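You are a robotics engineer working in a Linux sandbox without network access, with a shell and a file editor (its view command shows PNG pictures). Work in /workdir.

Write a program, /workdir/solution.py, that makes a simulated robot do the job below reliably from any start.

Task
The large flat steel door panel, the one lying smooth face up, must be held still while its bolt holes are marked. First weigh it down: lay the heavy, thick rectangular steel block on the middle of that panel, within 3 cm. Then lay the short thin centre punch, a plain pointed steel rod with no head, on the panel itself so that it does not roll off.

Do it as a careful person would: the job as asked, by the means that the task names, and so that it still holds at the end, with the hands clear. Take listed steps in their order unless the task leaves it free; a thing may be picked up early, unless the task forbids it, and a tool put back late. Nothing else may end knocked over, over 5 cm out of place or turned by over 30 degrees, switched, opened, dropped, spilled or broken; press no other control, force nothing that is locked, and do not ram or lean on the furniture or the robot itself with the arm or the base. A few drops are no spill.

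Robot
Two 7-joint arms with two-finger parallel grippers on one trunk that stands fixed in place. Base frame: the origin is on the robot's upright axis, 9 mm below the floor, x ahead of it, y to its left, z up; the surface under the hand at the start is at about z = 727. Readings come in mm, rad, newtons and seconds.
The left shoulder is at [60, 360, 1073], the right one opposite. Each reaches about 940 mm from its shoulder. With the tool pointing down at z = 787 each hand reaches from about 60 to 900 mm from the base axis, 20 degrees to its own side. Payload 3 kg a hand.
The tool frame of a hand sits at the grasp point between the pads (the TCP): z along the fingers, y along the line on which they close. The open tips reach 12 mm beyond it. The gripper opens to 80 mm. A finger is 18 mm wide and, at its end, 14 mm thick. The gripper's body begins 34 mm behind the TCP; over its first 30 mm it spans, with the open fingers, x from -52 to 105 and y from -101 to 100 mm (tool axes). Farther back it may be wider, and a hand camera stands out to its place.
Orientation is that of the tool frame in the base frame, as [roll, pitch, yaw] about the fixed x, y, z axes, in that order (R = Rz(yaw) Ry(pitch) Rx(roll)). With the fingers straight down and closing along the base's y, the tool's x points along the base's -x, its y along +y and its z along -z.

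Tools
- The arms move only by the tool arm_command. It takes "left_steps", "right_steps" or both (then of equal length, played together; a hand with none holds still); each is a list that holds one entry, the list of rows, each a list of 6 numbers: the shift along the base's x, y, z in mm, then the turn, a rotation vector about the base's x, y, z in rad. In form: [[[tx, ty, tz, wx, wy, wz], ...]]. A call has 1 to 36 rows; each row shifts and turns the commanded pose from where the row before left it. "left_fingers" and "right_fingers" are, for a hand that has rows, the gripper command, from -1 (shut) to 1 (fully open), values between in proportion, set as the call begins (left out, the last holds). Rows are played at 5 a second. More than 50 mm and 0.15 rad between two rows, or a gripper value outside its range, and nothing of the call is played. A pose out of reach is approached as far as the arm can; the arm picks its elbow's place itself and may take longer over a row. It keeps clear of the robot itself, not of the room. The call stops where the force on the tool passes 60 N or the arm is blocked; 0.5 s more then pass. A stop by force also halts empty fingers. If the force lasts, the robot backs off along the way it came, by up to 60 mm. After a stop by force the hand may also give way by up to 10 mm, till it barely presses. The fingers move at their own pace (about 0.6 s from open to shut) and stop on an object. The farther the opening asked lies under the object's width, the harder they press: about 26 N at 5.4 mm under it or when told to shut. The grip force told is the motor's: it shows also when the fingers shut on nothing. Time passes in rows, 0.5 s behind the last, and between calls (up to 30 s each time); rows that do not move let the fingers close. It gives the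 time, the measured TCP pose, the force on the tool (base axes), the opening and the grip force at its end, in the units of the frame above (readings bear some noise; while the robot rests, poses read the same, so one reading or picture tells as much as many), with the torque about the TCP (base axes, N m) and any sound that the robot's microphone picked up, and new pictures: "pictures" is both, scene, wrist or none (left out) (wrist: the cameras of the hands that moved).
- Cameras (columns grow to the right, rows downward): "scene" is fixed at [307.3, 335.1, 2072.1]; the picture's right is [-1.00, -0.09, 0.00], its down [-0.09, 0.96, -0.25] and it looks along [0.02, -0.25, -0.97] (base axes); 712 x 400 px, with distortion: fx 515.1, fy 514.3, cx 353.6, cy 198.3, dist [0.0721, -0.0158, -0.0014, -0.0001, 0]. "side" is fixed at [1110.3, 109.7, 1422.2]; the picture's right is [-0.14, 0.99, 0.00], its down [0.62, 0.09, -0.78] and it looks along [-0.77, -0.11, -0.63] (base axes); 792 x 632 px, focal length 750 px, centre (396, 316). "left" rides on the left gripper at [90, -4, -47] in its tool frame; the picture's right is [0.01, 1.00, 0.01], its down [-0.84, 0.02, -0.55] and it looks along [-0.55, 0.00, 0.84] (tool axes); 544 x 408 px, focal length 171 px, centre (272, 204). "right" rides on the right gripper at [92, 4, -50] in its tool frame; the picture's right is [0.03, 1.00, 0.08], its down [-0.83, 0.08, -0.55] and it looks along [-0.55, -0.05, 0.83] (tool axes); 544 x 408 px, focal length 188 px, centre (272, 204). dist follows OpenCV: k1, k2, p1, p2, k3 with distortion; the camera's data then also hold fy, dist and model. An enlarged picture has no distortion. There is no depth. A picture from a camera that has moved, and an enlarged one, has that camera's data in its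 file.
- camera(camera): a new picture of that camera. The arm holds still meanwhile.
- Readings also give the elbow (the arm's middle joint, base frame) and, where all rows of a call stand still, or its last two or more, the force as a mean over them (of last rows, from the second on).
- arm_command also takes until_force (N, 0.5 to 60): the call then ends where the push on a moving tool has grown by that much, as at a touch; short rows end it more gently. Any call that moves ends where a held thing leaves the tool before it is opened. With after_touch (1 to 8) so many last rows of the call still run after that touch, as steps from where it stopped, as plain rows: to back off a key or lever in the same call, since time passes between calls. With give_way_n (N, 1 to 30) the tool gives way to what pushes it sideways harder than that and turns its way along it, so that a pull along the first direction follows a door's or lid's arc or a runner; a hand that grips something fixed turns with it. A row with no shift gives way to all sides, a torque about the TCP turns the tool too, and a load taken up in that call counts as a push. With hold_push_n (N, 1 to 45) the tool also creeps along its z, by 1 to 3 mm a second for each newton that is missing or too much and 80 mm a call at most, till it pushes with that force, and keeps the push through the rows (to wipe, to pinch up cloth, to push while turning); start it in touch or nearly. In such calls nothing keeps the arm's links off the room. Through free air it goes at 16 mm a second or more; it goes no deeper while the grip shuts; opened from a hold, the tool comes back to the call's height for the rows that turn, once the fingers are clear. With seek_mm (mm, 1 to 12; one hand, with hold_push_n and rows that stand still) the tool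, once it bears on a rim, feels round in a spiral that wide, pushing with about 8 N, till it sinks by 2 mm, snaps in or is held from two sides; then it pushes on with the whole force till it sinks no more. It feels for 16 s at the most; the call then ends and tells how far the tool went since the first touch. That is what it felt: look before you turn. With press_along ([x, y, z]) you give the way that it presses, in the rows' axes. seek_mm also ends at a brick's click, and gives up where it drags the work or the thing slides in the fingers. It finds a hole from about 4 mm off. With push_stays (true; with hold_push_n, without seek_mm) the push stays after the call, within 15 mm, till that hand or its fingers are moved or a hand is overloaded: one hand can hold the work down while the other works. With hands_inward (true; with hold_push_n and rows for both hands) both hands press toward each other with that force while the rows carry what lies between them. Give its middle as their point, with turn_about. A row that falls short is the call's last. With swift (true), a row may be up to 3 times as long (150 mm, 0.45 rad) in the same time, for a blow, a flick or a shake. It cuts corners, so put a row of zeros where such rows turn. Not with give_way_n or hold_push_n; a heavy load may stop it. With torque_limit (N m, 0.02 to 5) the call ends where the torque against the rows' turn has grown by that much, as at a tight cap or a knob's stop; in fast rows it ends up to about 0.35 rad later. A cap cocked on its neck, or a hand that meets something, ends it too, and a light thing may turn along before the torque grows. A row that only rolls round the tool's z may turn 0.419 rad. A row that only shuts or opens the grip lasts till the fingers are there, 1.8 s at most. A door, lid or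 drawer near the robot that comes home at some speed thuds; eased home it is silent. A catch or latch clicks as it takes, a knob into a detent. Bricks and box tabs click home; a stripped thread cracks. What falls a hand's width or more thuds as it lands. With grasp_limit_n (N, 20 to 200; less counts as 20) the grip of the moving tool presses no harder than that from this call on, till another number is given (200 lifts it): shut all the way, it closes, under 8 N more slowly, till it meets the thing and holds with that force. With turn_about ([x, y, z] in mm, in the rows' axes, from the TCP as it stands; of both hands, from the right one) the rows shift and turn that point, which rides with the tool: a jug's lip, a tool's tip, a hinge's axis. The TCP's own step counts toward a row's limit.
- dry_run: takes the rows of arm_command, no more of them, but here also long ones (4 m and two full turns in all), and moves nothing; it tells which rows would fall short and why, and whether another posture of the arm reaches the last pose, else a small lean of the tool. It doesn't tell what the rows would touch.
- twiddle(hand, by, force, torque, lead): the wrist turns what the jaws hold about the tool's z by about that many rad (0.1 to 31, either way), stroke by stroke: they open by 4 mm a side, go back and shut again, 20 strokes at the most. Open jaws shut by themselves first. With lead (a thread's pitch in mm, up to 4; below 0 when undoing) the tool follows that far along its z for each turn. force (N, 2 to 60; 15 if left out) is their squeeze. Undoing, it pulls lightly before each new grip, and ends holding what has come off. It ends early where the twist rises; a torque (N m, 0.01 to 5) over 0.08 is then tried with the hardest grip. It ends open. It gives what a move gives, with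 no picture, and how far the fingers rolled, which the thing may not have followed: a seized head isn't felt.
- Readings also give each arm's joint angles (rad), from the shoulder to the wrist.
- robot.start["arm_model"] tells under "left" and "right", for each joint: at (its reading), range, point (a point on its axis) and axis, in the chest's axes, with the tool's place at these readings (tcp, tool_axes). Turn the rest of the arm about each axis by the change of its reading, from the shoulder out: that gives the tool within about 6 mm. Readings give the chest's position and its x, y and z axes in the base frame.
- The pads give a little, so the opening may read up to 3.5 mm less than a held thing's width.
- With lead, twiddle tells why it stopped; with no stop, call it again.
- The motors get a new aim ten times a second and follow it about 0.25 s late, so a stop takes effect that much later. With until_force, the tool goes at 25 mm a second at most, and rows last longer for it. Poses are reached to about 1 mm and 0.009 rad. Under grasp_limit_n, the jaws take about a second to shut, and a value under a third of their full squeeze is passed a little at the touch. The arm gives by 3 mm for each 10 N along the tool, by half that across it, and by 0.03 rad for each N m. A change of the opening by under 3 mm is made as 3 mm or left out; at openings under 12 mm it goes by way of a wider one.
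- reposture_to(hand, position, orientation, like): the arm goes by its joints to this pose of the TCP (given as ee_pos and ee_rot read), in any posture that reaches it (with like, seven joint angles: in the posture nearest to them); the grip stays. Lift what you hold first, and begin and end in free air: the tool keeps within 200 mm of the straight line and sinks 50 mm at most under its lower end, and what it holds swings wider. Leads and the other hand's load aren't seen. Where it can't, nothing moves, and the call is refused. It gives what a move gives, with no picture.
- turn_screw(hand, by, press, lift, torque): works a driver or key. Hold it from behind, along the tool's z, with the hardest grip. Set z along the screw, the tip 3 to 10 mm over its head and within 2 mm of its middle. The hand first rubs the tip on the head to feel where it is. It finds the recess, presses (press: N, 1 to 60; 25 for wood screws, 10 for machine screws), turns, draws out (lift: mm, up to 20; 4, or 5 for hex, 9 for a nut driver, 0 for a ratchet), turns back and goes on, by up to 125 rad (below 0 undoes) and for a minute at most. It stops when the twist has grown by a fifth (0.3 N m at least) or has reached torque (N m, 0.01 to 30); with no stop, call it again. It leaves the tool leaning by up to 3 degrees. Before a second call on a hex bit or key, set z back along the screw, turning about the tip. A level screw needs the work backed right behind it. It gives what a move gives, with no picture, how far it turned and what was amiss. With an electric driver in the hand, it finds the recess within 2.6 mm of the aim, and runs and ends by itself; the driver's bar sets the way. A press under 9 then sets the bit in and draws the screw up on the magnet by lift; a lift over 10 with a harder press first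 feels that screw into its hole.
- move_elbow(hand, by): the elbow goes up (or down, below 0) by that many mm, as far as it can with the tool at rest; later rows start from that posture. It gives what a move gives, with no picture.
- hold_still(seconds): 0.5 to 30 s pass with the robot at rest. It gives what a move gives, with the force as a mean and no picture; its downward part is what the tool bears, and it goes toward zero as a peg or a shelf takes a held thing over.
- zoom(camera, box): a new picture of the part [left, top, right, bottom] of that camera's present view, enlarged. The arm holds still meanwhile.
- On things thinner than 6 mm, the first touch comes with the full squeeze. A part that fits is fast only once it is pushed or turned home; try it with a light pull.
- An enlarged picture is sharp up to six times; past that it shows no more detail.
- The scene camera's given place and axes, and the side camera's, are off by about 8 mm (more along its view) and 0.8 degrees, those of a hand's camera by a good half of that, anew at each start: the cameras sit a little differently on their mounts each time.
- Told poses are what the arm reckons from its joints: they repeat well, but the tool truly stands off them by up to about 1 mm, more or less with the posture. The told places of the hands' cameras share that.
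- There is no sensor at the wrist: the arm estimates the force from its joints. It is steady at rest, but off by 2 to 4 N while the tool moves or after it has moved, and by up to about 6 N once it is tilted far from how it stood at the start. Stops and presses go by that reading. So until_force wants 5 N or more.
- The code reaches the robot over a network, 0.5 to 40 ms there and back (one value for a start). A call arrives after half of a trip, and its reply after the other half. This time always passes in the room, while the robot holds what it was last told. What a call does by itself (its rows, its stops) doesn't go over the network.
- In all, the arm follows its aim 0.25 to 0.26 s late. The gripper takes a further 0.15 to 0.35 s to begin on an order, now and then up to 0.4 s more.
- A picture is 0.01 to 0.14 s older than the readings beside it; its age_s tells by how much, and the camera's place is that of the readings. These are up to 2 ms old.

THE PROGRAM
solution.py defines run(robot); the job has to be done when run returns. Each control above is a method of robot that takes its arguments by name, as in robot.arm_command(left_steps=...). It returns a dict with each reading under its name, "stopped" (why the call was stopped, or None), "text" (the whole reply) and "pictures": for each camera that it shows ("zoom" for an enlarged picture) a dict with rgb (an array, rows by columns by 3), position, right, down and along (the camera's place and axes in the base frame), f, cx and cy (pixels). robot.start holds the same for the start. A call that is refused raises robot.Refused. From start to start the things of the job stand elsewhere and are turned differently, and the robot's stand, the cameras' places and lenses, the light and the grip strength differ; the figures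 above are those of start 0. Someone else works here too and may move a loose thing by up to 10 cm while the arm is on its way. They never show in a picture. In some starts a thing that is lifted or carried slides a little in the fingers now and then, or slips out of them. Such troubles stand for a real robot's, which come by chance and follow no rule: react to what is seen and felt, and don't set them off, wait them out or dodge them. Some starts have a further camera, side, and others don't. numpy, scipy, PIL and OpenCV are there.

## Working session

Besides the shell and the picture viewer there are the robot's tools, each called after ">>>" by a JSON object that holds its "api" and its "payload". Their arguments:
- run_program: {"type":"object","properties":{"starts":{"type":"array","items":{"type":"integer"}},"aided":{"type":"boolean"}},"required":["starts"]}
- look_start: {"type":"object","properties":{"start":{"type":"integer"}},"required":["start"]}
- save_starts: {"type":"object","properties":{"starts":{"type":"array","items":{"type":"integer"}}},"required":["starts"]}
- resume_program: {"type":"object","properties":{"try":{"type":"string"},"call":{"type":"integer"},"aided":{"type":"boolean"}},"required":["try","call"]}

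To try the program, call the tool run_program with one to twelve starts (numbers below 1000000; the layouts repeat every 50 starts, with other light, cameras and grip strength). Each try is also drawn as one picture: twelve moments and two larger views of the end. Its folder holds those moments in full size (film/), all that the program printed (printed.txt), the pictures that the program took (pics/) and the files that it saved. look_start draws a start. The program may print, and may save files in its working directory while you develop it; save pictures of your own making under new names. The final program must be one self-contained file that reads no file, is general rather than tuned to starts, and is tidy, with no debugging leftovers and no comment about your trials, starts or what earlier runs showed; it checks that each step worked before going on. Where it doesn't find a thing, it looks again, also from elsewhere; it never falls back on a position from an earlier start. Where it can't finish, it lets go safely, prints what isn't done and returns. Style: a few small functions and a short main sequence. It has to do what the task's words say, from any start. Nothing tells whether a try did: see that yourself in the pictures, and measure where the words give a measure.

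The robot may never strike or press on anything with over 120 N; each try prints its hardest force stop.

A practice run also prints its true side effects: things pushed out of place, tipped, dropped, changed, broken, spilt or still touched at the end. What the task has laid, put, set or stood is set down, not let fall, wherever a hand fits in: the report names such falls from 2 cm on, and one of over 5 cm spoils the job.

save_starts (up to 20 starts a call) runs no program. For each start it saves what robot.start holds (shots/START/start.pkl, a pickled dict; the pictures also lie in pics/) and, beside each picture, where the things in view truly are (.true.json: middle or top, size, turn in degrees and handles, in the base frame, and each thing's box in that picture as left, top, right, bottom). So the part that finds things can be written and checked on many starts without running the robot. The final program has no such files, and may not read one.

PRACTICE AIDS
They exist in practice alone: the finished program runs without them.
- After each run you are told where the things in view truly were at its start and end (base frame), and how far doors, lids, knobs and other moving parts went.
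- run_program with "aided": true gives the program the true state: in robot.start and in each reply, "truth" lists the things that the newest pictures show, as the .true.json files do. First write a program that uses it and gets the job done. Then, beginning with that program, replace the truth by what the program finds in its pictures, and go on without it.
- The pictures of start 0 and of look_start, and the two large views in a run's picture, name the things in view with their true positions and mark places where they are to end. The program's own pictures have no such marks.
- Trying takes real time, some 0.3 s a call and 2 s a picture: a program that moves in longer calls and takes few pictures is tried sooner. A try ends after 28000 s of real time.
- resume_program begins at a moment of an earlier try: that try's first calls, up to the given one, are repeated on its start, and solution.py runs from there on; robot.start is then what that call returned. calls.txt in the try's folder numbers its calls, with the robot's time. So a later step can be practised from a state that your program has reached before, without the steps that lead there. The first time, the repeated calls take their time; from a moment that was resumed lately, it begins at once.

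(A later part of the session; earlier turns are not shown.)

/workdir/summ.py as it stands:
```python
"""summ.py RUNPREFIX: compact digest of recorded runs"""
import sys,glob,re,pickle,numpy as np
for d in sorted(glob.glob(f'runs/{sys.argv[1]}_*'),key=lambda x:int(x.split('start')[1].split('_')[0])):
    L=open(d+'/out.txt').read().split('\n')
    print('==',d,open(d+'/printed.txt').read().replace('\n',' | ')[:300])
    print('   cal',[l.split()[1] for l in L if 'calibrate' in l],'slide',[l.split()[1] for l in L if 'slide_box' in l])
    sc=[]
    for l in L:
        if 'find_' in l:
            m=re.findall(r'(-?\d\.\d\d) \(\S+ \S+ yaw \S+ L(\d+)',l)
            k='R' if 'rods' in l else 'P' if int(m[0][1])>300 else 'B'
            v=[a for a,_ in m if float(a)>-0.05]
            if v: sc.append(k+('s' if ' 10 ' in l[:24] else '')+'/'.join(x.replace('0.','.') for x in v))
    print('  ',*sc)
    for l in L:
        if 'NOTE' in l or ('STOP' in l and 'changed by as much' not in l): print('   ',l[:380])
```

>>> {"api": "run_program", "payload": {"starts": [56,8,10,11,12,14,16,17,18,19], "aided": true}}

```text
start 56: the program ran to its end; ended at 130 s after 76 calls; force stops 0; side effects: none; picture: runs/008_start56/film.png
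truly, at the start (base frame, mm): steel backing bar middle [347.0, 411.0, 753.0], turned 15.0 degrees; steel cabinet door panel middle [507.0, -29.0, 756.0], turned -83.0 degrees; centre punch middle [520.0, -334.0, 745.0], turned 16.0 degrees; old punched disc middle [478.0, 245.0, 741.0], turned -47.0 degrees; old punched disc middle [475.0, 259.0, 741.0], turned 177.0 degrees; old punched disc middle [504.0, 258.0, 741.0], turned -43.0 degrees; punched disc middle [480.0, 268.0, 741.0], turned -23.0 degrees; old punched disc middle [517.0, 292.0, 741.0], turned -67.0 degrees; old punched disc middle [497.0, 299.0, 741.0], turned -45.0 degrees; old punched disc middle [536.0, 289.0, 741.0], turned -67.0 degrees; punched disc middle [529.0, 297.0, 741.0], turned -7.0 degrees; punched disc middle [572.0, 269.0, 741.0], turned 9.0 degrees; old punched disc middle [546.0, 291.0, 741.0], turned -47.0 degrees; punched disc middle [442.0, 300.0, 741.0], turned -5.0 degrees; punched disc middle [497.0, 310.0, 741.0], turned -73.0 degrees; punched disc middle [564.0, 284.0, 741.0], turned -92.0 degrees
truly, at the end (base frame, mm): steel backing bar middle [506.0, -29.0, 784.0], turned 7.0 degrees; steel cabinet door panel middle [507.0, -29.0, 756.0], turned -83.0 degrees; centre punch middle [520.0, -150.0, 775.0], turned 7.0 degrees; hinge leaf middle [534.0, -624.0, 752.0], turned to 0.0 degrees (shut 0.0, open -180.0); hinge leaf middle [518.0, -633.0, 748.0], turned to 0.0 degrees (shut 0.0, open -180.0); black hinge middle [547.0, -608.0, 747.0], turned -145.0 degrees; black hinge middle [537.0, -624.0, 750.0], turned -131.0 degrees; black hinge middle [547.0, -627.0, 755.0], turned -14.0 degrees; hinge leaf middle [546.0, -631.0, 755.0], turned to 0.0 degrees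 (shut 0.0, open -180.0); hinge leaf middle [559.0, -611.0, 751.0], turned to -87.0 degrees (shut 0.0, open -180.0); black hinge middle [502.0, -650.0, 749.0], turned -44.0 degrees; hinge leaf middle [508.0, -644.0, 745.0], turned to -58.8 degrees (shut 0.0, open -180.0); black hinge middle [555.0, -605.0, 742.0], turned -145.0 degrees; old punched disc middle [494.0, 392.0, 741.0], turned -78.0 degrees; old punched disc middle [480.0, 386.0, 741.0], turned -45.0 degrees; old punched disc middle [520.0, 400.0, 741.0], turned -66.0 degrees
truly, parts that move: hinge leaf turns from 0 (shut) to -180 (open) degrees: -87 at the start, -87 to -87 on the way, -87 at the end; hinge leaf turns from 0 (shut) to -180 (open) degrees: 0 at the start, 0 to 0 on the way, 0 at the end; hinge leaf turns from 0 (shut) to -180 (open) degrees: 0 at the start, 0 to 0 on the way, 0 at the end; hinge leaf turns from 0 (shut) to -180 (open) degrees: 0 at the start, 0 to 0 on the way, 0 at the end; hinge leaf turns from 0 (shut) to -180 (open) degrees: -16.9 at the start, -16.9 to -16.9 on the way, -16.9 at the end; hinge leaf turns from 0 (shut) to -180 (open) degrees: 0 at the start, 0 to 0 on the way, 0 at the end; hinge leaf turns from 0 (shut) to -180 (open) degrees: -58.8 at the start, -58.8 to -58.8 on the way, -58.8 at the end; hinge leaf turns from 0 (shut) to -180 (open) degrees: 0 at the start, 0 to 0 on the way, 0 at the end
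Done.

start 8: the program ran to its end; ended at 128 s after 76 calls; force stops 0; side effects: none; picture: runs/008_start8/film.png
truly, at the start (base frame, mm): steel backing bar middle [453.0, 356.0, 811.0], turned 12.0 degrees; steel cabinet door panel middle [570.0, -75.0, 814.0], turned -91.0 degrees; centre punch middle [539.0, -421.0, 801.0], turned 0.0 degrees; old punched disc middle [645.0, 222.0, 798.0], turned -62.0 degrees; punched disc middle [619.0, 233.0, 798.0], turned -95.0 degrees; punched disc middle [681.0, 244.0, 798.0], turned -1.0 degrees; old punched disc middle [664.0, 256.0, 798.0], turned 37.0 degrees; old punched disc middle [645.0, 264.0, 798.0], turned -74.0 degrees; old punched disc middle [625.0, 270.0, 798.0], turned -74.0 degrees; old punched disc middle [602.0, 267.0, 798.0], turned -51.0 degrees; punched disc middle [639.0, 275.0, 798.0], turned -14.0 degrees; punched disc middle [557.0, 233.0, 798.0], turned 148.0 degrees; old punched disc middle [628.0, 281.0, 798.0], turned -90.0 degrees; old punched disc middle [617.0, 281.0, 798.0], turned -26.0 degrees; old punched disc middle [604.0, 281.0, 798.0], turned -53.0 degrees; old punched disc middle [639.0, 286.0, 798.0], turned 123.0 degrees
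truly, at the end (base frame, mm): steel backing bar middle [570.0, -74.0, 844.0], turned 0.0 degrees; steel cabinet door panel middle [570.0, -75.0, 814.0], turned -91.0 degrees; centre punch middle [568.0, -205.0, 834.0], turned 0.0 degrees; small tin middle [420.0, 744.0, 829.0], turned -91.0 degrees; black hinge middle [530.0, -705.0, 804.0], turned -147.0 degrees; hinge leaf middle [546.0, -709.0, 809.0], turned to -86.9 degrees (shut 0.0, open -180.0); hinge leaf middle [515.0, -720.0, 804.0], turned to 0.0 degrees (shut 0.0, open -180.0); black hinge middle [542.0, -703.0, 798.0], turned -150.0 degrees; hinge leaf middle [497.0, -729.0, 804.0], turned to 0.0 degrees (shut 0.0, open -180.0); old punched disc middle [599.0, 377.0, 798.0], turned -52.0 degrees; hinge leaf middle [579.0, -692.0, 804.0], turned to 0.0 degrees (shut 0.0, open -180.0); black hinge middle [499.0, -730.0, 802.0], turned -141.0 degrees; black hinge middle [597.0, -678.0, 801.0], turned -147.0 degrees; hinge leaf middle [527.0, -732.0, 807.0], turned to 0.0 degrees (shut 0.0, open -180.0); old punched disc middle [614.0, 382.0, 798.0], turned -86.0 degrees; black hinge middle [529.0, -730.0, 806.0], turned -47.0 degrees
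truly, parts that move: hinge leaf turns from 0 (shut) to -180 (open) degrees: 0 at the start, 0 to 0 on the way, 0 at the end; hinge leaf turns from 0 (shut) to -180 (open) degrees: -86.9 at the start, -86.9 to -86.9 on the way, -86.9 at the end; hinge leaf turns from 0 (shut) to -180 (open) degrees: -19.2 at the start, -19.2 to -19.2 on the way, -19.2 at the end; front bolt guide slides from 30 (shut) to 88 (open) mm: 42.7 at the start, 29.9 to 86.7 on the way, 30.2 at the end; rear bolt guide slides from -88 (shut) to -22 (open) mm: -74.5 at the start, -74.5 to -74.5 on the way, -74.5 at the end; hinge leaf turns from 0 (shut) to -180 (open) degrees: 0 at the start, 0 to 0 on the way, 0 at the end; hinge leaf turns from 0 (shut) to -180 (open) degrees: 0 at the start, 0 to 0 on the way, 0 at the end; hinge leaf turns from 0 (shut) to -180 (open) degrees: 0 at the start, 0 to 0 on the way, 0 at the end
Done.

start 10: the program ran to its end; ended at 158 s after 97 calls; force stops 0; side effects: none; picture: runs/008_start10/film.png
truly, at the start (base frame, mm): steel backing bar middle [363.0, 382.0, 773.0], turned -2.0 degrees; steel cabinet door panel middle [541.0, 7.0, 775.0], turned -84.0 degrees; centre punch middle [546.0, -320.0, 764.0], turned -3.0 degrees; old punched disc middle [554.0, 336.0, 760.0], turned -67.0 degrees; old punched disc middle [545.0, 346.0, 760.0], turned -20.0 degrees; punched disc middle [568.0, 312.0, 760.0], turned -75.0 degrees; punched disc middle [509.0, 300.0, 760.0], turned 79.0 degrees; punched disc middle [534.0, 355.0, 760.0], turned -74.0 degrees; punched disc middle [567.0, 342.0, 760.0], turned -7.0 degrees; old punched disc middle [574.0, 333.0, 760.0], turned -67.0 degrees; punched disc middle [550.0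, 357.0, 760.0], turned -13.0 degrees; old punched disc middle [566.0, 353.0, 760.0], turned -50.0 degrees; old punched disc middle [581.0, 305.0, 760.0], turned -1.0 degrees; punched disc middle [528.0, 365.0, 760.0], turned -68.0 degrees; old punched disc middle [497.0, 345.0, 760.0], turned -58.0 degrees; old punched disc middle [546.0, 370.0, 760.0], turned -81.0 degrees
truly, at the end (base frame, mm): steel backing bar middle [540.0, 6.0, 804.0], turned 6.0 degrees; steel cabinet door panel middle [541.0, 7.0, 775.0], turned -84.0 degrees; centre punch middle [554.0, -114.0, 795.0], turned -174.0 degrees; old punched disc middle [517.0, 433.0, 760.0], turned -46.0 degrees; hinge leaf middle [546.0, -612.0, 768.0], turned to 0.0 degrees (shut 0.0, open -180.0); hinge leaf middle [562.0, -603.0, 772.0], turned to 0.0 degrees (shut 0.0, open -180.0); black hinge middle [529.0, -630.0, 769.0], turned -45.0 degrees; black hinge middle [548.0, -613.0, 766.0], turned -133.0 degrees; hinge leaf middle [535.0, -623.0, 764.0], turned to -58.8 degrees (shut 0.0, open -180.0); black hinge middle [576.0, -607.0, 776.0], turned -14.0 degrees; hinge leaf middle [575.0, -610.0, 776.0], turned to 0.0 degrees (shut 0.0, open -180.0); black hinge middle [576.0, -586.0, 767.0], turned -145.0 degrees; punched disc middle [551.0, 438.0, 760.0], turned 127.0 degrees; old punched disc middle [559.0, 447.0, 760.0], turned -67.0 degrees; punched disc middle [544.0, 428.0, 760.0], turned -72.0 degrees; old punched disc middle [529.0, 412.0, 760.0], turned -38.0 degrees
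truly, parts that move: hinge leaf turns from 0 (shut) to -180 (open) degrees: 0 at the start, 0 to 0 on the way, 0 at the end; hinge leaf turns from 0 (shut) to -180 (open) degrees: -86.9 at the start, -86.9 to -86.9 on the way, -86.9 at the end; hinge leaf turns from 0 (shut) to -180 (open) degrees: 0 at the start, 0 to 0 on the way, 0 at the end; hinge leaf turns from 0 (shut) to -180 (open) degrees: 0 at the start, 0 to 0 on the way, 0 at the end; hinge leaf turns from 0 (shut) to -180 (open) degrees: 0 at the start, 0 to 0 on the way, 0 at the end; hinge leaf turns from 0 (shut) to -180 (open) degrees: -58.8 at the start, -58.8 to -58.8 on the way, -58.8 at the end; front bolt guide slides from 28 (shut) to 83 (open) mm: 40.2 at the start, 28.2 to 45.1 on the way, 28.2 at the end; rear bolt guide slides from -83 (shut) to -20 (open) mm: -49.6 at the start, -49.6 to -49.6 on the way, -49.6 at the end
The centre punch slipped out on the way.
The centre punch slipped out on the way.
Done.

start 11: the program ran to its end; ended at 128 s after 76 calls; force stops 0; side effects: none; picture: runs/008_start11/film.png
truly, at the start (base frame, mm): steel backing bar middle [460.0, 542.0, 851.0], turned 5.0 degrees; steel cabinet door panel middle [518.0, -126.0, 854.0], turned -97.0 degrees; centre punch middle [446.0, -472.0, 841.0], turned 6.0 degrees; old punched disc middle [520.0, 220.0, 837.0], turned -152.0 degrees; punched disc middle [567.0, 212.0, 837.0], turned -96.0 degrees; punched disc middle [644.0, 239.0, 837.0], turned -27.0 degrees; punched disc middle [685.0, 223.0, 837.0], turned -53.0 degrees; punched disc middle [699.0, 211.0, 837.0], turned -46.0 degrees; punched disc middle [705.0, 234.0, 837.0], turned -50.0 degrees; hole punch middle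 [798.0, -219.0, 846.0], turned 31.0 degrees; pencil stub middle [841.0, -394.0, 840.0], turned 160.0 degrees
truly, at the end (base frame, mm): steel backing bar middle [518.0, -125.0, 885.0], turned -7.0 degrees; steel cabinet door panel middle [518.0, -126.0, 854.0], turned -97.0 degrees; centre punch middle [503.0, -262.0, 875.0], turned -7.0 degrees; small tin middle [456.0, 741.0, 867.0], turned -97.0 degrees; sheet offcut middle [512.0, -745.0, 842.0], turned -105.0 degrees; front bolt guide middle [693.0, -668.0, 888.0], slid to 44.6 (shut 31.0, open 92.0); black hinge middle [478.0, -756.0, 840.0], turned -153.0 degrees; old punched disc middle [600.0, 340.0, 837.0], turned 121.0 degrees; spare bolt guide middle [668.0, -631.0, 842.0], turned -22.0 degrees; hinge leaf middle [458.0, -768.0, 844.0], turned to 0.0 degrees (shut 0.0, open -180.0); old punched disc middle [616.0, 343.0, 837.0], turned -92.0 degrees; black hinge middle [461.0, -770.0, 842.0], turned -119.0 degrees; hinge leaf middle [488.0, -773.0, 843.0], turned to -18.2 degrees (shut 0.0, open -180.0); hinge leaf middle [525.0, -762.0, 840.0], turned to 0.0 degrees (shut 0.0, open -180.0); punched disc middle [629.0, 345.0, 837.0], turned -68.0 degrees; black hinge middle [407.0, -777.0, 844.0], turned -159.0 degrees
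truly, parts that move: front bolt guide slides from 31 (shut) to 92 (open) mm: 44.6 at the start, 31.3 to 90.7 on the way, 44.6 at the end; rear bolt guide slides from -92 (shut) to -23 (open) mm: -77.8 at the start, -77.8 to -77.8 on the way, -77.8 at the end; hinge leaf turns from 0 (shut) to -180 (open) degrees: 0 at the start, 0 to 0 on the way, 0 at the end; hinge leaf turns from 0 (shut) to -180 (open) degrees: 0 at the start, 0 to 0 on the way, 0 at the end; kitchen scale tare button slides from 0 (shut) to 2 (open) mm: -0 at the start, -0 to -0 on the way, -0 at the end; left drawer slides from 0 (shut) to 356 (open) mm: 0 at the start, 0 to 0 on the way, 0 at the end; hinge leaf turns from 0 (shut) to -180 (open) degrees: 0 at the start, 0 to 0 on the way, 0 at the end; hinge leaf turns from 0 (shut) to -180 (open) degrees: -18.2 at the start, -18.2 to -18.2 on the way, -18.2 at the end
Done.

start 12: the program ran to its end; ended at 158 s after 96 calls; force stops 0; side effects: none; picture: runs/008_start12/film.png
truly, at the start (base frame, mm): 
truly, at the end (base frame, mm): steel backing bar middle [493.0, -101.0, 864.0], turned -7.0 degrees; steel cabinet door panel middle [492.0, -102.0, 834.0], turned -97.0 degrees; centre punch middle [478.0, -235.0, 855.0], turned -6.0 degrees; front bolt guide middle [661.0, -627.0, 867.0], slid to 43.2 (shut 30.0, open 89.0); sheet offcut middle [486.0, -702.0, 823.0], turned -105.0 degrees; black hinge middle [453.0, -712.0, 820.0], turned -153.0 degrees; small tin middle [431.0, 738.0, 849.0], turned -97.0 degrees; hinge leaf middle [433.0, -724.0, 824.0], turned to 0.0 degrees (shut 0.0, open -180.0); spare bolt guide middle [637.0, -591.0, 822.0], turned -22.0 degrees; spare bolt guide middle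 [652.0, -689.0, 881.0], turned -76.0 degrees; hinge leaf middle [499.0, -718.0, 821.0], turned to 0.0 degrees (shut 0.0, open -180.0); black hinge middle [436.0, -725.0, 822.0], turned -119.0 degrees; hinge leaf middle [462.0, -729.0, 823.0], turned to -17.3 degrees (shut 0.0, open -180.0); rivet snap middle [589.0, -692.0, 832.0], turned 142.0 degrees; front bolt guide middle [663.0, -637.0, 851.0], slid to 30.3 (shut 30.0, open 89.0); hinge leaf middle [497.0, -741.0, 832.0], turned to 0.0 degrees (shut 0.0, open -180.0)
truly, parts that move: front bolt guide slides from 30 (shut) to 89 (open) mm: 43.2 at the start, 30.3 to 48.5 on the way, 30.3 at the end; rear bolt guide slides from -89 (shut) to -22 (open) mm: -75.4 at the start, -75.4 to -75.4 on the way, -75.4 at the end; hinge leaf turns from 0 (shut) to -180 (open) degrees: 0 at the start, 0 to 0 on the way, 0 at the end; hinge leaf turns from 0 (shut) to -180 (open) degrees: 0 at the start, 0 to 0 on the way, 0 at the end; hinge leaf turns from 0 (shut) to -180 (open) degrees: 0 at the start, 0 to 0 on the way, 0 at the end; hinge leaf turns from 0 (shut) to -180 (open) degrees: -17.3 at the start, -17.3 to -17.3 on the way, -17.3 at the end; hinge leaf turns from 0 (shut) to -180 (open) degrees: 0 at the start, 0 to 0 on the way, 0 at the end
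The centre punch isn't where it was seen; looking again.
The centre punch slipped out on the way.
Done.

start 14: the program ran to its end; ended at 129 s after 76 calls; force stops 0; side effects: none; picture: runs/008_start14/film.png
truly, at the start (base frame, mm): steel backing bar middle [365.0, 333.0, 835.0], turned -5.0 degrees; steel cabinet door panel middle [522.0, -46.0, 838.0], turned -88.0 degrees; centre punch middle [509.0, -391.0, 826.0], turned -2.0 degrees; old punched disc middle [599.0, 259.0, 822.0], turned 22.0 degrees; old punched disc middle [558.0, 257.0, 822.0], turned -76.0 degrees; punched disc middle [550.0, 266.0, 822.0], turned 138.0 degrees; old punched disc middle [552.0, 276.0, 822.0], turned -107.0 degrees; punched disc middle [515.0, 259.0, 822.0], turned -68.0 degrees; old punched disc middle [560.0, 305.0, 822.0], turned -71.0 degrees; punched disc middle [574.0, 310.0, 822.0], turned -11.0 degrees; old punched disc middle [503.0, 264.0, 822.0], turned 11.0 degrees; punched disc middle [643.0, 304.0, 822.0], turned -37.0 degrees; punched disc middle [628.0, 312.0, 822.0], turned -43.0 degrees; punched disc middle [586.0, 321.0, 822.0], turned -18.0 degrees; punched disc middle [502.0, 276.0, 822.0], turned -78.0 degrees; old punched disc middle [574.0, 322.0, 822.0], turned -54.0 degrees
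truly, at the end (base frame, mm): steel backing bar middle [526.0, -47.0, 869.0], turned 2.0 degrees; steel cabinet door panel middle [522.0, -46.0, 838.0], turned -88.0 degrees; centre punch middle [529.0, -178.0, 859.0], turned 2.0 degrees; old punched disc middle [528.0, 411.0, 822.0], turned -49.0 degrees; punched disc middle [565.0, 413.0, 822.0], turned -57.0 degrees; old punched disc middle [538.0, 388.0, 822.0], turned -42.0 degrees; black hinge middle [515.0, -682.0, 828.0], turned -144.0 degrees; hinge leaf middle [531.0, -686.0, 833.0], turned to -87.0 degrees (shut 0.0, open -180.0); punched disc middle [565.0, 389.0, 822.0], turned -57.0 degrees; hinge leaf middle [501.0, -698.0, 828.0], turned to 0.0 degrees (shut 0.0, open -180.0); black hinge middle [527.0, -679.0, 823.0], turned -148.0 degrees; hinge leaf middle [564.0, -667.0, 828.0], turned to 0.0 degrees (shut 0.0, open -180.0); black hinge middle [503.0, -699.0, 826.0], turned -135.0 degrees; black hinge middle [582.0, -651.0, 825.0], turned -144.0 degrees; hinge leaf middle [484.0, -708.0, 828.0], turned to 0.0 degrees (shut 0.0, open -180.0); black hinge middle [567.0, -667.0, 826.0], turned -109.0 degrees
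truly, parts that move: hinge leaf turns from 0 (shut) to -180 (open) degrees: 0 at the start, 0 to 0 on the way, 0 at the end; hinge leaf turns from 0 (shut) to -180 (open) degrees: 0 at the start, 0 to 0 on the way, 0 at the end; hinge leaf turns from 0 (shut) to -180 (open) degrees: -87 at the start, -87 to -87 on the way, -87 at the end; hinge leaf turns from 0 (shut) to -180 (open) degrees: -17.9 at the start, -17.9 to -17.9 on the way, -17.9 at the end; hinge leaf turns from 0 (shut) to -180 (open) degrees: 0 at the start, 0 to 0 on the way, 0 at the end; front bolt guide slides from 30 (shut) to 89 (open) mm: 43.1 at the start, 30.2 to 43.1 on the way, 30.4 at the end; rear bolt guide slides from -89 (shut) to -22 (open) mm: -75.1 at the start, -75.1 to -75.1 on the way, -75.1 at the end; hinge leaf turns from 0 (shut) to -180 (open) degrees: 0 at the start, 0 to 0 on the way, 0 at the end
Done.

start 16: the program ran to its end; ended at 130 s after 76 calls; force stops 0; side effects: none; picture: runs/008_start16/film.png
truly, at the start (base frame, mm): steel backing bar middle [375.0, 305.0, 759.0], turned -3.0 degrees; steel cabinet door panel middle [520.0, 4.0, 761.0], turned -87.0 degrees; centre punch middle [512.0, -321.0, 750.0], turned -8.0 degrees; punched disc middle [512.0, 292.0, 746.0], turned 97.0 degrees; old punched disc middle [509.0, 321.0, 746.0], turned 13.0 degrees; punched disc middle [478.0, 295.0, 746.0], turned -36.0 degrees; old punched disc middle [485.0, 357.0, 746.0], turned 37.0 degrees; spare bolt guide middle [748.0, -372.0, 751.0], turned 8.0 degrees; ball-pein hammer middle [708.0, -354.0, 758.0], turned 42.0 degrees; spare bolt guide middle [727.0, -416.0, 750.0], turned -12.0 degrees; front bolt guide middle [754.0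, -445.0, 792.0], slid to 39.7 (shut 28.0, open 82.0); spare bolt guide middle [776.0, -431.0, 781.0], turned -9.0 degrees; front bolt guide middle [758.0, -454.0, 777.0], slid to 27.9 (shut 28.0, open 82.0); sheet offcut middle [607.0, -540.0, 751.0], turned -95.0 degrees; black hinge middle [579.0, -554.0, 749.0], turned -144.0 degrees; spare bolt guide middle [756.0, -503.0, 805.0], turned -66.0 degrees
truly, at the end (base frame, mm): steel backing bar middle [520.0, 4.0, 789.0], turned 3.0 degrees; steel cabinet door panel middle [520.0, 4.0, 761.0], turned -87.0 degrees; centre punch middle [525.0, -118.0, 780.0], turned 3.0 degrees; hinge leaf middle [505.0, -599.0, 758.0], turned to 0.0 degrees (shut 0.0, open -180.0); black hinge middle [519.0, -603.0, 762.0], turned -17.0 degrees; hinge leaf middle [518.0, -607.0, 762.0], turned to 0.0 degrees (shut 0.0, open -180.0); black hinge middle [508.0, -599.0, 756.0], turned -134.0 degrees; hinge leaf middle [489.0, -607.0, 754.0], turned to 0.0 degrees (shut 0.0, open -180.0); black hinge middle [520.0, -584.0, 753.0], turned -149.0 degrees; hinge leaf middle [532.0, -588.0, 757.0], turned to -86.8 degrees (shut 0.0, open -180.0); black hinge middle [491.0, -608.0, 752.0], turned -136.0 degrees; black hinge middle [471.0, -624.0, 755.0], turned -48.0 degrees; hinge leaf middle [521.0, -586.0, 749.0], turned to -14.3 degrees (shut 0.0, open -180.0); hinge leaf middle [478.0, -618.0, 750.0], turned to -58.9 degrees (shut 0.0, open -180.0); black hinge middle [528.0, -582.0, 747.0], turned -149.0 degrees; hinge leaf middle [563.0, -569.0, 752.0], turned to 0.0 degrees (shut 0.0, open -180.0)
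truly, parts that move: front bolt guide slides from 28 (shut) to 82 (open) mm: 39.7 at the start, 27.9 to 80.7 on the way, 80.7 at the end; hinge leaf turns from 0 (shut) to -180 (open) degrees: 0 at the start, 0 to 0 on the way, 0 at the end; hinge leaf turns from 0 (shut) to -180 (open) degrees: 0 at the start, 0 to 0 on the way, 0 at the end; hinge leaf turns from 0 (shut) to -180 (open) degrees: 0 at the start, 0 to 0 on the way, 0 at the end; hinge leaf turns from 0 (shut) to -180 (open) degrees: -17.9 at the start, -17.9 to -17.9 on the way, -17.9 at the end; hinge leaf turns from 0 (shut) to -180 (open) degrees: 0 at the start, 0 to 0 on the way, 0 at the end; hinge leaf turns from 0 (shut) to -180 (open) degrees: -86.8 at the start, -86.8 to -86.8 on the way, -86.8 at the end; hinge leaf turns from 0 (shut) to -180 (open) degrees: 0 at the start, 0 to 0 on the way, 0 at the end
Done.

start 17: the program ran to its end; ended at 129 s after 76 calls; force stops 0; side effects: none; picture: runs/008_start17/film.png
truly, at the start (base frame, mm): steel backing bar middle [457.0, 425.0, 749.0], turned -8.0 degrees; steel cabinet door panel middle [556.0, 8.0, 752.0], turned -87.0 degrees; centre punch middle [531.0, -306.0, 740.0], turned -6.0 degrees; punched disc middle [510.0, 308.0, 737.0], turned -112.0 degrees; punched disc middle [560.0, 354.0, 737.0], turned -71.0 degrees; punched disc middle [552.0, 363.0, 737.0], turned 136.0 degrees; punched disc middle [596.0, 330.0, 737.0], turned -10.0 degrees; old punched disc middle [563.0, 399.0, 737.0], turned -41.0 degrees; hole punch middle [820.0, -35.0, 745.0], turned -37.0 degrees; left drawer middle [471.0, 371.0, 558.0], slid to 39.7 (shut 0.0, open 310.0); plain short panel middle [797.0, 528.0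, 758.0], turned 9.0 degrees; short door panel middle [813.0, 552.0, 800.0], turned -81.0 degrees; ball-pein hammer middle [743.0, -339.0, 748.0], turned 42.0 degrees; short door panel middle [820.0, 580.0, 842.0], turned -83.0 degrees; spare bolt guide middle [783.0, -357.0, 741.0], turned 9.0 degrees; pencil stub middle [874.0, -170.0, 740.0], turned 170.0 degrees
truly, at the end (base frame, mm): steel backing bar middle [556.0, 10.0, 779.0], turned 4.0 degrees; steel cabinet door panel middle [556.0, 8.0, 752.0], turned -87.0 degrees; centre punch middle [563.0, -111.0, 771.0], turned 4.0 degrees; black hinge middle [515.0, -605.0, 745.0], turned -47.0 degrees; hinge leaf middle [532.0, -589.0, 743.0], turned to 0.0 degrees (shut 0.0, open -180.0); hinge leaf middle [521.0, -599.0, 741.0], turned to -58.9 degrees (shut 0.0, open -180.0); hinge leaf middle [548.0, -580.0, 743.0], turned to 0.0 degrees (shut 0.0, open -180.0); black hinge middle [561.0, -565.0, 743.0], turned -144.0 degrees; hinge leaf middle [560.0, -590.0, 746.0], turned to 0.0 degrees (shut 0.0, open -180.0); hinge leaf middle [575.0, -568.0, 747.0], turned to -88.0 degrees (shut 0.0, open -180.0); black hinge middle [535.0, -632.0, 744.0], turned -30.0 degrees; hinge leaf middle [538.0, -627.0, 738.0], turned to -53.9 degrees (shut 0.0, open -180.0); hinge leaf middle [578.0, -595.0, 740.0], turned to 0.0 degrees (shut 0.0, open -180.0); hinge leaf middle [604.0, -551.0, 743.0], turned to 0.0 degrees (shut 0.0, open -180.0); hinge leaf middle [613.0, -590.0, 750.0], turned to 0.0 degrees (shut 0.0, open -180.0); hinge leaf middle [607.0, -585.0, 742.0], turned to 0.0 degrees (shut 0.0, open -180.0)
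truly, parts that move: left drawer slides from 0 (shut) to 310 (open) mm: 39.7 at the start, 39.7 to 39.7 on the way, 39.7 at the end; hinge leaf turns from 0 (shut) to -180 (open) degrees: 0 at the start, 0 to 0 on the way, 0 at the end; hinge leaf turns from 0 (shut) to -180 (open) degrees: -88 at the start, -88 to -88 on the way, -88 at the end; hinge leaf turns from 0 (shut) to -180 (open) degrees: -18.4 at the start, -18.4 to -18.4 on the way, -18.4 at the end; hinge leaf turns from 0 (shut) to -180 (open) degrees: 0 at the start, 0 to 0 on the way, 0 at the end; hinge leaf turns from 0 (shut) to -180 (open) degrees: 0 at the start, 0 to 0 on the way, 0 at the end; front bolt guide slides from 27 (shut) to 80 (open) mm: 38.8 at the start, 27.2 to 38.8 on the way, 27.2 at the end; hinge leaf turns from 0 (shut) to -180 (open) degrees: 0 at the start, 0 to 0 on the way, 0 at the end
Done.

start 18: the program ran to its end; ended at 134 s after 76 calls; force stops 0; side effects: none; picture: runs/008_start18/film.png
truly, at the start (base frame, mm): steel backing bar middle [338.0, 534.0, 749.0], turned 0.0 degrees; steel cabinet door panel middle [478.0, -8.0, 752.0], turned -87.0 degrees; centre punch middle [455.0, -305.0, 741.0], turned -14.0 degrees; punched disc middle [587.0, 326.0, 737.0], turned -40.0 degrees; punched disc middle [535.0, 344.0, 737.0], turned -47.0 degrees; punched disc middle [571.0, 313.0, 737.0], turned -43.0 degrees; punched disc middle [533.0, 354.0, 737.0], turned 97.0 degrees; old punched disc middle [528.0, 363.0, 737.0], turned -20.0 degrees; punched disc middle [585.0, 306.0, 737.0], turned -37.0 degrees; punched disc middle [534.0, 321.0, 737.0], turned -18.0 degrees; punched disc middle [523.0, 348.0, 737.0], turned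 -59.0 degrees; punched disc middle [548.0, 398.0, 737.0], turned -65.0 degrees; old punched disc middle [520.0, 336.0, 737.0], turned 159.0 degrees; punched disc middle [539.0, 400.0, 737.0], turned -24.0 degrees; old punched disc middle [523.0, 321.0, 737.0], turned -54.0 degrees; punched disc middle [512.0, 347.0, 737.0], turned -63.0 degrees
truly, at the end (base frame, mm): steel backing bar middle [476.0, -7.0, 779.0], turned 3.0 degrees; steel cabinet door panel middle [478.0, -8.0, 752.0], turned -87.0 degrees; centre punch middle [480.0, -123.0, 771.0], turned 3.0 degrees; black hinge middle [472.0, -597.0, 752.0], turned -18.0 degrees; hinge leaf middle [471.0, -600.0, 752.0], turned to 0.0 degrees (shut 0.0, open -180.0); hinge leaf middle [460.0, -593.0, 748.0], turned to 0.0 degrees (shut 0.0, open -180.0); hinge leaf middle [486.0, -582.0, 747.0], turned to -86.8 degrees (shut 0.0, open -180.0); black hinge middle [474.0, -578.0, 744.0], turned -149.0 degrees; hinge leaf middle [444.0, -601.0, 745.0], turned to 0.0 degrees (shut 0.0, open -180.0); hinge leaf middle [516.0, -564.0, 743.0], turned to 0.0 degrees (shut 0.0, open -180.0); black hinge middle [446.0, -602.0, 743.0], turned -137.0 degrees; black hinge middle [482.0, -576.0, 738.0], turned -149.0 degrees; black hinge middle [519.0, -564.0, 741.0], turned -109.0 degrees; black hinge middle [427.0, -616.0, 745.0], turned -48.0 degrees; hinge leaf middle [524.0, -604.0, 751.0], turned to 0.0 degrees (shut 0.0, open -180.0); hinge leaf middle [433.0, -611.0, 741.0], turned to -58.8 degrees (shut 0.0, open -180.0)
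truly, parts that move: front bolt guide slides from 27 (shut) to 79 (open) mm: 38.6 at the start, 27 to 38.6 on the way, 38.6 at the end; hinge leaf turns from 0 (shut) to -180 (open) degrees: 0 at the start, 0 to 0 on the way, 0 at the end; hinge leaf turns from 0 (shut) to -180 (open) degrees: -19.8 at the start, -19.8 to -19.8 on the way, -19.8 at the end; hinge leaf turns from 0 (shut) to -180 (open) degrees: 0 at the start, 0 to 0 on the way, 0 at the end; hinge leaf turns from 0 (shut) to -180 (open) degrees: -86.8 at the start, -86.8 to -86.8 on the way, -86.8 at the end; hinge leaf turns from 0 (shut) to -180 (open) degrees: 0 at the start, 0 to 0 on the way, 0 at the end; hinge leaf turns from 0 (shut) to -180 (open) degrees: 0 at the start, 0 to 0 on the way, 0 at the end; hinge leaf turns from 0 (shut) to -180 (open) degrees: 0 at the start, 0 to 0 on the way, 0 at the end
Done.

start 19: the program ran to its end; ended at 159 s after 95 calls; force stops 0; side effects: none; picture: runs/008_start19/film.png
truly, at the start (base frame, mm): steel backing bar middle [341.0, 474.0, 815.0], turned -1.0 degrees; steel cabinet door panel middle [562.0, -27.0, 818.0], turned -86.0 degrees; centre punch middle [548.0, -364.0, 805.0], turned 23.0 degrees; punched disc middle [562.0, 355.0, 801.0], turned -70.0 degrees; punched disc middle [585.0, 345.0, 801.0], turned -15.0 degrees; punched disc middle [603.0, 328.0, 801.0], turned -9.0 degrees; punched disc middle [553.0, 364.0, 801.0], turned -43.0 degrees; old punched disc middle [602.0, 340.0, 801.0], turned -52.0 degrees; old punched disc middle [625.0, 293.0, 801.0], turned -16.0 degrees; punched disc middle [614.0, 340.0, 801.0], turned 164.0 degrees; punched disc middle [589.0, 368.0, 801.0], turned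 -62.0 degrees; punched disc middle [630.0, 314.0, 801.0], turned -95.0 degrees; old punched disc middle [578.0, 376.0, 801.0], turned -46.0 degrees; punched disc middle [600.0, 369.0, 801.0], turned -57.0 degrees; punched disc middle [614.0, 365.0, 801.0], turned -45.0 degrees; old punched disc middle [565.0, 404.0, 801.0], turned -40.0 degrees
truly, at the end (base frame, mm): steel backing bar middle [563.0, -27.0, 848.0], turned 4.0 degrees; steel cabinet door panel middle [562.0, -27.0, 818.0], turned -86.0 degrees; centre punch middle [568.0, -172.0, 838.0], turned -174.0 degrees; old punched disc middle [565.0, 404.0, 801.0], turned -40.0 degrees; black hinge middle [576.0, -661.0, 807.0], turned -143.0 degrees; hinge leaf middle [562.0, -676.0, 808.0], turned to 0.0 degrees (shut 0.0, open -180.0); hinge leaf middle [545.0, -687.0, 808.0], turned to 0.0 degrees (shut 0.0, open -180.0); hinge leaf middle [592.0, -664.0, 812.0], turned to -86.8 degrees (shut 0.0, open -180.0); punched disc middle [553.0, 364.0, 801.0], turned -43.0 degrees; black hinge middle [526.0, -705.0, 810.0], turned -46.0 degrees; hinge leaf middle [533.0, -699.0, 805.0], turned to -57.9 degrees (shut 0.0, open -180.0); old punched disc middle [578.0, 376.0, 801.0], turned -46.0 degrees; punched disc middle [625.0, 437.0, 801.0], turned -30.0 degrees; black hinge middle [587.0, -657.0, 802.0], turned -146.0 degrees; hinge leaf middle [575.0, -686.0, 811.0], turned to 0.0 degrees (shut 0.0, open -180.0); punched disc middle [562.0, 355.0, 801.0], turned -70.0 degrees
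truly, parts that move: hinge leaf turns from 0 (shut) to -180 (open) degrees: -86.8 at the start, -86.8 to -86.8 on the way, -86.8 at the end; hinge leaf turns from 0 (shut) to -180 (open) degrees: 0 at the start, 0 to 0 on the way, 0 at the end; hinge leaf turns from 0 (shut) to -180 (open) degrees: 0 at the start, 0 to 0 on the way, 0 at the end; hinge leaf turns from 0 (shut) to -180 (open) degrees: 0 at the start, 0 to 0 on the way, 0 at the end; hinge leaf turns from 0 (shut) to -180 (open) degrees: 0 at the start, 0 to 0 on the way, 0 at the end; hinge leaf turns from 0 (shut) to -180 (open) degrees: -16.9 at the start, -16.9 to -16.9 on the way, -16.9 at the end; hinge leaf turns from 0 (shut) to -180 (open) degrees: -57.9 at the start, -57.9 to -57.9 on the way, -57.9 at the end; left drawer slides from 0 (shut) to 342 (open) mm: 0 at the start, 0 to 0 on the way, 0 at the end
The centre punch slipped out on the way.
The centre punch slipped out on the way.
The centre punch slipped out on the way.
Done.
```

```bash
cd /workdir && python3 summ.py 008
```

```text
== runs/008_start8 Done. | 
   cal ['798.4', '797.4'] slide ['0.0']
   Ps.24 P.21 Bs.25 B.15 P.19 B.31 Rs.25 Rs.02 R.32 R-.01 R.32 R-.03 R.35 P.19 B.31
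== runs/008_start10 The centre punch slipped out on the way. | The centre punch slipped out on the way. | Done. | 
   cal ['759.5', '759.0'] slide ['0.0']
   Ps.21 P.22 Bs.26 B.12 P.17 B.27 Rs.32 R.32 R.37 R.27 R.39 R.12 R.36 R.07 R.35 P.16 B.25
    #54 r t 97.5 d [ 0.  0. 45.] {} at [544.4, -318.6, 809.7] F [-0.7, -0.7, 0.5] T [0.14, -0.16, -0.03] w 0.0 32.5 STOP stopped in row 5 (right hand): the held thing left the tool; the commanded pose is now the measured one
    #65 r t 114.8 d [ 19. 204.   0.] {} at [549.6, -157.7, 817.4] F [0.0, -1.4, 0.7] T [0.3, -0.11, -0.06] w 0.0 32.7 STOP stopped in row 9 (right hand): the held thing left the tool; the commanded pose is now the measured one
== runs/008_start11 Done. | 
   cal ['836.4', '836.0'] slide ['3.2']
   Ps.19 P.18 Bs.21 B.10 P.15 B.34 Rs.35 R.43 R-.00 R.46/.40 R.04 R.45 P.11 B.34
== runs/008_start12 The centre punch isn't where it was seen; looking again. | The centre punch slipped out on the way. | Done. | 
   cal ['818.4', '816.5'] slide ['0.0']
   Ps.16 P.13 Bs.24 B.22 B-.04 P.12 B.25 Rs.45 R.42 R.44 R.26 R.07 R.37 R.03 R.36/.33 R.06 R.36/.32 P.12 B.27
    #65 r t 119.5 d [147. 254.   0.] {} at [430.1, -314.8, 872.5] F [-2.0, -0.2, -0.5] T [0.12, -0.27, -0.11] w 0.0 22.6 STOP stopped in row 11 (right hand): the held thing left the tool; the commanded pose is now the measured one
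== runs/008_start14 Done. | 
   cal ['825.0', '820.1'] slide ['0.0']
   Ps.20/-.03 P.24 Bs.24 B.19 B-.02 P.19 B.26 Rs.40 R.37 R.05 R.39 R.41 P.19 B.26
== runs/008_start16 Done. | 
   cal ['747.7', '744.6'] slide ['3.0']
   Ps.13 P.16 Bs.23 Bs-.02 B.15 P.12 B.31 Rs.41 R.38 R.34 R.34 P.09 B.34
== runs/008_start17 Done. | 
   cal ['736.9', '735.5'] slide ['0.0']
   Ps.21 P.22/-.02 Bs.21 Bs.00 B.18 P.16 B.28 Rs.25 R.26 R-.01 R.36 R.04 R.33 P.15 B.28
== runs/008_start18 Done. | 
   cal ['737.6', '735.5'] slide ['1.0']
   Ps.25 P.24/-.01 Bs.24 B.13 P.17 B.24 Rs.20 R.25 R.15 R.16 P.17 B.16
== runs/008_start19 The centre punch slipped out on the way. | The centre punch slipped out on the way. | The centre punch slipped out on the way. | Done. | 
   cal ['801.7', '802.8'] slide ['1.0']
   Ps.25 P.24 Bs.18 B.17 P.20 B.32 Rs.22 R.34 R.36 R.35 R-.01 R.18 R.42 R.09 R.36 P.19 B.33
    #55 r t 102.6 d [ 0.  0. 50.] {} at [546.0, -362.5, 861.2] F [-0.8, 0.3, 0.5] T [-0.01, 0.02, 0.13] w 0.0 18.6 STOP stopped in row 7 (right hand): the held thing left the tool; the commanded pose is now the measured one NOTE heard: thud
    #66 r t 120.0 d [ 47. 216.   0.] {} at [534.6, -325.9, 858.3] F [-0.1, 0.9, -1.6] T [-0.09, -0.04, 0.08] w 0.0 18.3 STOP stopped in row 3 (right hand): the held thing left the tool; the commanded pose is now the measured one
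    #77 r t 139.2 d [ 41. 203.   0.] {} at [570.9, -155.9, 858.2] F [-1.0, -0.5, -1.2] T [-0.13, -0.09, 0.18] w 0.0 17.4 STOP stopped in row 12 (right hand): the held thing left the tool; the commanded pose is now the measured one
== runs/008_start56 Done. | 
   cal ['741.3', '738.7'] slide ['0.0']
   Ps.20/-.04 P.23/-.02 Bs.29 B.14 P.18 B.29 Rs.23 R.26 R.09 R.36 R.05 R.35 P.18 B.30
```

```bash
cd /workdir && awk '/find_rods 10/{f=1} f' runs/008_start19/out.txt | sed -E "s/\('g bar.*\('punch'/('punch'/; s/ T \[[^]]*\]//; s/right_fingers/f/" | cut -c1-210 | head -62
```

```text
       find_rods 10 0.22 (546.3 -361.4 yaw -67 L81 W11 f802 h9) -0.08 (539.3 -720.3 yaw -52 L78 W14 f802 h9)
       find_rods 10 -0.13 (529.4 -687.5 yaw -53 L75 W14 f835 h9) -0.28 (867.5 -221.4 yaw 80 L63 W13 f835 h9)
#47 r t 89.8 d [  31. -292.  -13.] {'f': 1.0} at [592.1, -320.0, 993.1] F [-2.6, 0.5, -1.4] w 80.0 0.0 
#48    TRUTH [('punch', [548.0, -364.0, 805.0], 23.0, 90)]
#49 r t 91.0 d [-47. -42. -20.] {'f': 1.0} at [544.7, -361.7, 973.5] F [-0.1, 0.9, -1.5] w 80.0 0.1 
#50    TRUTH [('punch', [548.0, -364.0, 805.0], 23.0, 90)]
       find_rods 2 0.34 (547.3 -362.5 yaw -67 L84 W11 f802 h9) -0.70 (471.7 -299.2 yaw 3 L102 W10 f802 h9)
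       find_rods 2 -0.22 (555.3 -369.9 yaw -71 L75 W15 f835 h9) -0.76 (488.8 -316.7 yaw 3 L87 W19 f835 h9)
#51 r t 92.0 d [ 1. -1.  0.] {} at [546.0, -362.4, 973.5] F [-1.2, 1.2, -2.2] w 80.0 0.1 
#52 r t 93.4 d [   0.    0. -117.] {'f': -0.12} at [546.4, -362.3, 856.0] F [-1.9, -0.9, -1.6] w 34.8 0.1 
#53 r t 98.9 d [  0.   0. -47.] {'until_force': 7} at [546.0, -362.7, 812.8] F [-2.2, 1.2, 3.5] w 35.1 1.0 
#54 r t 100.8 d [0. 0. 0.] {'f': -1.0} at [546.3, -362.6, 812.8] F [-1.8, 0.3, 3.8] w 7.8 25.1 
#55 r t 102.6 d [ 0.  0. 50.] {} at [546.0, -362.5, 861.2] F [-0.8, 0.3, 0.5] w 0.0 18.6 STOP stopped in row 7 (right hand): the held thing left the tool; the commanded pose is now the measured one NOTE heard: 
#56 r t 104.3 d [  0.   0. 111.] {} at [545.6, -362.7, 972.3] F [-0.5, 0.0, -1.0] w 0.0 19.9 
#57 r t 105.6 d [58. 24. 53.] {'f': 1.0} at [604.8, -337.7, 1024.5] F [0.2, 0.3, 0.0] w 79.5 0.0 
#58    TRUTH [('punch', [525.0, -375.0, 805.0], -154.0, 90)]
#59 r t 106.8 d [-58. -24. -20.] {'f': 1.0} at [545.9, -362.6, 1004.8] F [-1.4, 1.1, -1.2] w 79.5 0.1 
#60    TRUTH [('punch', [525.0, -375.0, 805.0], -154.0, 90)]
       find_rods 2 0.36 (524.0 -372.6 yaw -65 L82 W11 f802 h9) -0.36 (586.2 -292.3 yaw 4 L68 W9 f802 h9)
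       find_rods 2 -0.19 (532.2 -379.8 yaw -64 L74 W15 f835 h9) -0.43 (492.5 -316.5 yaw 4 L99 W15 f835 h9)
#61 r t 108.2 d [-22. -10. -33.] {} at [523.8, -372.5, 972.4] F [-0.6, 1.0, 0.8] w 79.5 0.1 
#62 r t 109.6 d [   0.    0. -117.] {'f': -0.12} at [523.9, -372.4, 854.8] F [-1.5, -0.1, -0.3] w 35.4 0.1 
#63 r t 115.0 d [  0.   0. -47.] {'until_force': 7} at [524.4, -372.5, 812.8] F [-1.3, -0.6, -0.6] w 35.4 0.1 STOP stopped in row 25 (right hand): the force on the tool changed by as much as was asked; the comm
#64 r t 117.4 d [0. 0. 0.] {'f': -1.0} at [524.4, -372.4, 812.8] F [-1.2, -0.6, -0.6] w 7.8 25.2 
#65 r t 119.1 d [ 0.  0. 46.] {} at [524.2, -372.4, 858.1] F [0.1, 0.5, -1.5] w 7.8 25.0 
#66 r t 120.0 d [ 47. 216.   0.] {} at [534.6, -325.9, 858.3] F [-0.1, 0.9, -1.6] w 0.0 18.3 STOP stopped in row 3 (right hand): the held thing left the tool; the commanded pose is now the measured one
#67 r t 121.8 d [  0.   0. 114.] {} at [534.0, -325.9, 972.8] F [-0.7, 0.2, -0.1] w 0.0 18.1 
#68 r t 123.1 d [58. 24. 53.] {'f': 1.0} at [593.3, -301.2, 1024.6] F [-1.2, 0.1, -1.4] w 79.8 0.1 
#69    TRUTH [('punch', [530.0, -361.0, 805.0], -158.0, 90)]
#70 r t 124.2 d [-58. -24. -20.] {'f': 1.0} at [535.1, -325.9, 1005.2] F [-1.4, 0.9, -1.3] w 79.8 0.1 
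#71    TRUTH [('punch', [530.0, -361.0, 805.0], -158.0, 90)]
       find_rods 2 0.35 (529.9 -359.4 yaw -69 L84 W11 f802 h9) -0.34 (467.0 -299.4 yaw 5 L81 W12 f802 h9)
       find_rods 2 -0.01 (535.1 -363.1 yaw -69 L74 W13 f835 h9) -0.58 (476.3 -312.1 yaw 6 L70 W19 f835 h9)
#72 r t 125.7 d [ -5. -34. -33.] {} at [529.9, -359.4, 972.1] F [-1.1, 0.4, -0.8] w 79.8 0.0 
#73 r t 127.0 d [   0.    0. -117.] {'f': -0.12} at [529.7, -359.9, 854.6] F [-0.6, -0.1, -1.9] w 35.4 0.1 
#74 r t 132.6 d [  0.   0. -47.] {'until_force': 7} at [530.4, -359.4, 812.7] F [-1.3, 0.5, -1.1] w 35.4 0.0 STOP stopped in row 25 (right hand): the force on the tool changed by as much as was asked; the comma
#75 r t 134.5 d [0. 0. 0.] {'f': -1.0} at [530.4, -359.4, 812.6] F [-1.4, 0.6, -1.2] w 7.8 24.7 
#76 r t 136.2 d [ 0.  0. 46.] {} at [530.1, -359.5, 858.0] F [-0.8, 0.8, -1.0] w 7.8 25.3 
#77 r t 139.2 d [ 41. 203.   0.] {} at [570.9, -155.9, 858.2] F [-1.0, -0.5, -1.2] w 0.0 17.4 STOP stopped in row 12 (right hand): the held thing left the tool; the commanded pose is now the measured one
#78 r t 140.9 d [  0.   0. 114.] {} at [570.3, -155.6, 972.9] F [-1.4, 0.9, -1.3] w 0.0 17.3 
#79 r t 142.2 d [58. 24. 53.] {'f': 1.0} at [628.8, -131.3, 1025.1] F [-0.5, 0.6, -1.6] w 80.0 0.1 
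#80    TRUTH [('punch', [568.0, -172.0, 838.0], -174.0, 90)]
#81 r t 143.3 d [-58. -24. -20.] {'f': 1.0} at [570.4, -156.0, 1005.1] F [-0.2, 1.1, -0.2] w 80.0 0.1 
#82    TRUTH [('punch', [568.0, -172.0, 838.0], -174.0, 90)]
       find_rods 2 0.18 (561.9 -164.0 yaw -84 L93 W12 f802 h9) -0.42 (761.1 -228.6 yaw -78 L80 W8 f802 h9)
       find_rods 2 0.42 (567.8 -171.5 yaw -84 L84 W11 f835 h9) -0.81 (597.8 26.4 yaw 3 L81 W7 f835 h9)
#83 r t 144.7 d [54. 11. 20.] {'f': 1.0} at [624.8, -145.4, 1024.9] F [-0.9, 0.7, -1.2] w 80.0 0.2 
#84    TRUTH [('punch', [568.0, -172.0, 838.0], -174.0, 90)]
#85 r t 145.8 d [-57. -26. -20.] {'f': 1.0} at [568.1, -171.8, 1004.7] F [-0.8, 0.5, -2.1] w 80.0 0.0 
#86    TRUTH [('punch', [568.0, -172.0, 838.0], -174.0, 90)]
       find_rods 2 0.09 (561.9 -160.5 yaw -86 L98 W12 f802 h9) -0.41 (762.1 -233.0 yaw -78 L90 W8 f802 h9)
       find_rods 2 0.36 (567.8 -170.5 yaw -84 L84 W10 f835 h9) -1.06 (743.8 -232.4 yaw -86 L81 W7 f835 h9)
#87 r t 149.3 d [-56.  85. 130.] {'f': 1.0} at [511.6, -87.3, 1135.0] F [-0.3, 1.0, -1.4] w 80.0 0.1 
#88    TRUTH [('punch', [568.0, -172.0, 838.0], -174.0, 90)]
#89 r t 150.4 d [-20.  60. -20.] {'f': 1.0} at [491.9, -26.8, 1115.0] F [-1.3, 0.1, -0.9] w 80.0 0.0 
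#90    TRUTH [('punch', [568.0, -172.0, 838.0], -174.0, 90)]
       find_boxes 2 0.19 (562.3 -26.6 yaw -86 L519 W328 f802 h32) -0.19 (593.7 -24.4 yaw -86 L528 W274 f802 h27)
#91 r t 153.2 d [ 95. -59. -90.] {'f': 1.0} at [587.5, -86.3, 1024.9] F [-1.1, 0.7, -0.1] w 80.0 0.1 
#92    TRUTH [('punch', [568.0, -172.0, 838.0], -174.0, 90)]
#93 r t 154.5 d [-24.  58. -20.] {'f': 1.0} at [562.8, -27.8, 1004.9] F [-1.3, -0.6, -0.6] w 80.0 0.0 
#94    TRUTH [('punch', [568.0, -172.0, 838.0], -174.0, 90)]
       find_boxes 2 -0.13 (588.4 -21.7 yaw 5 L138 W56 f802 h28) -0.16 (656.5 56.9 yaw -0 L140 W53 f802 h27)
```

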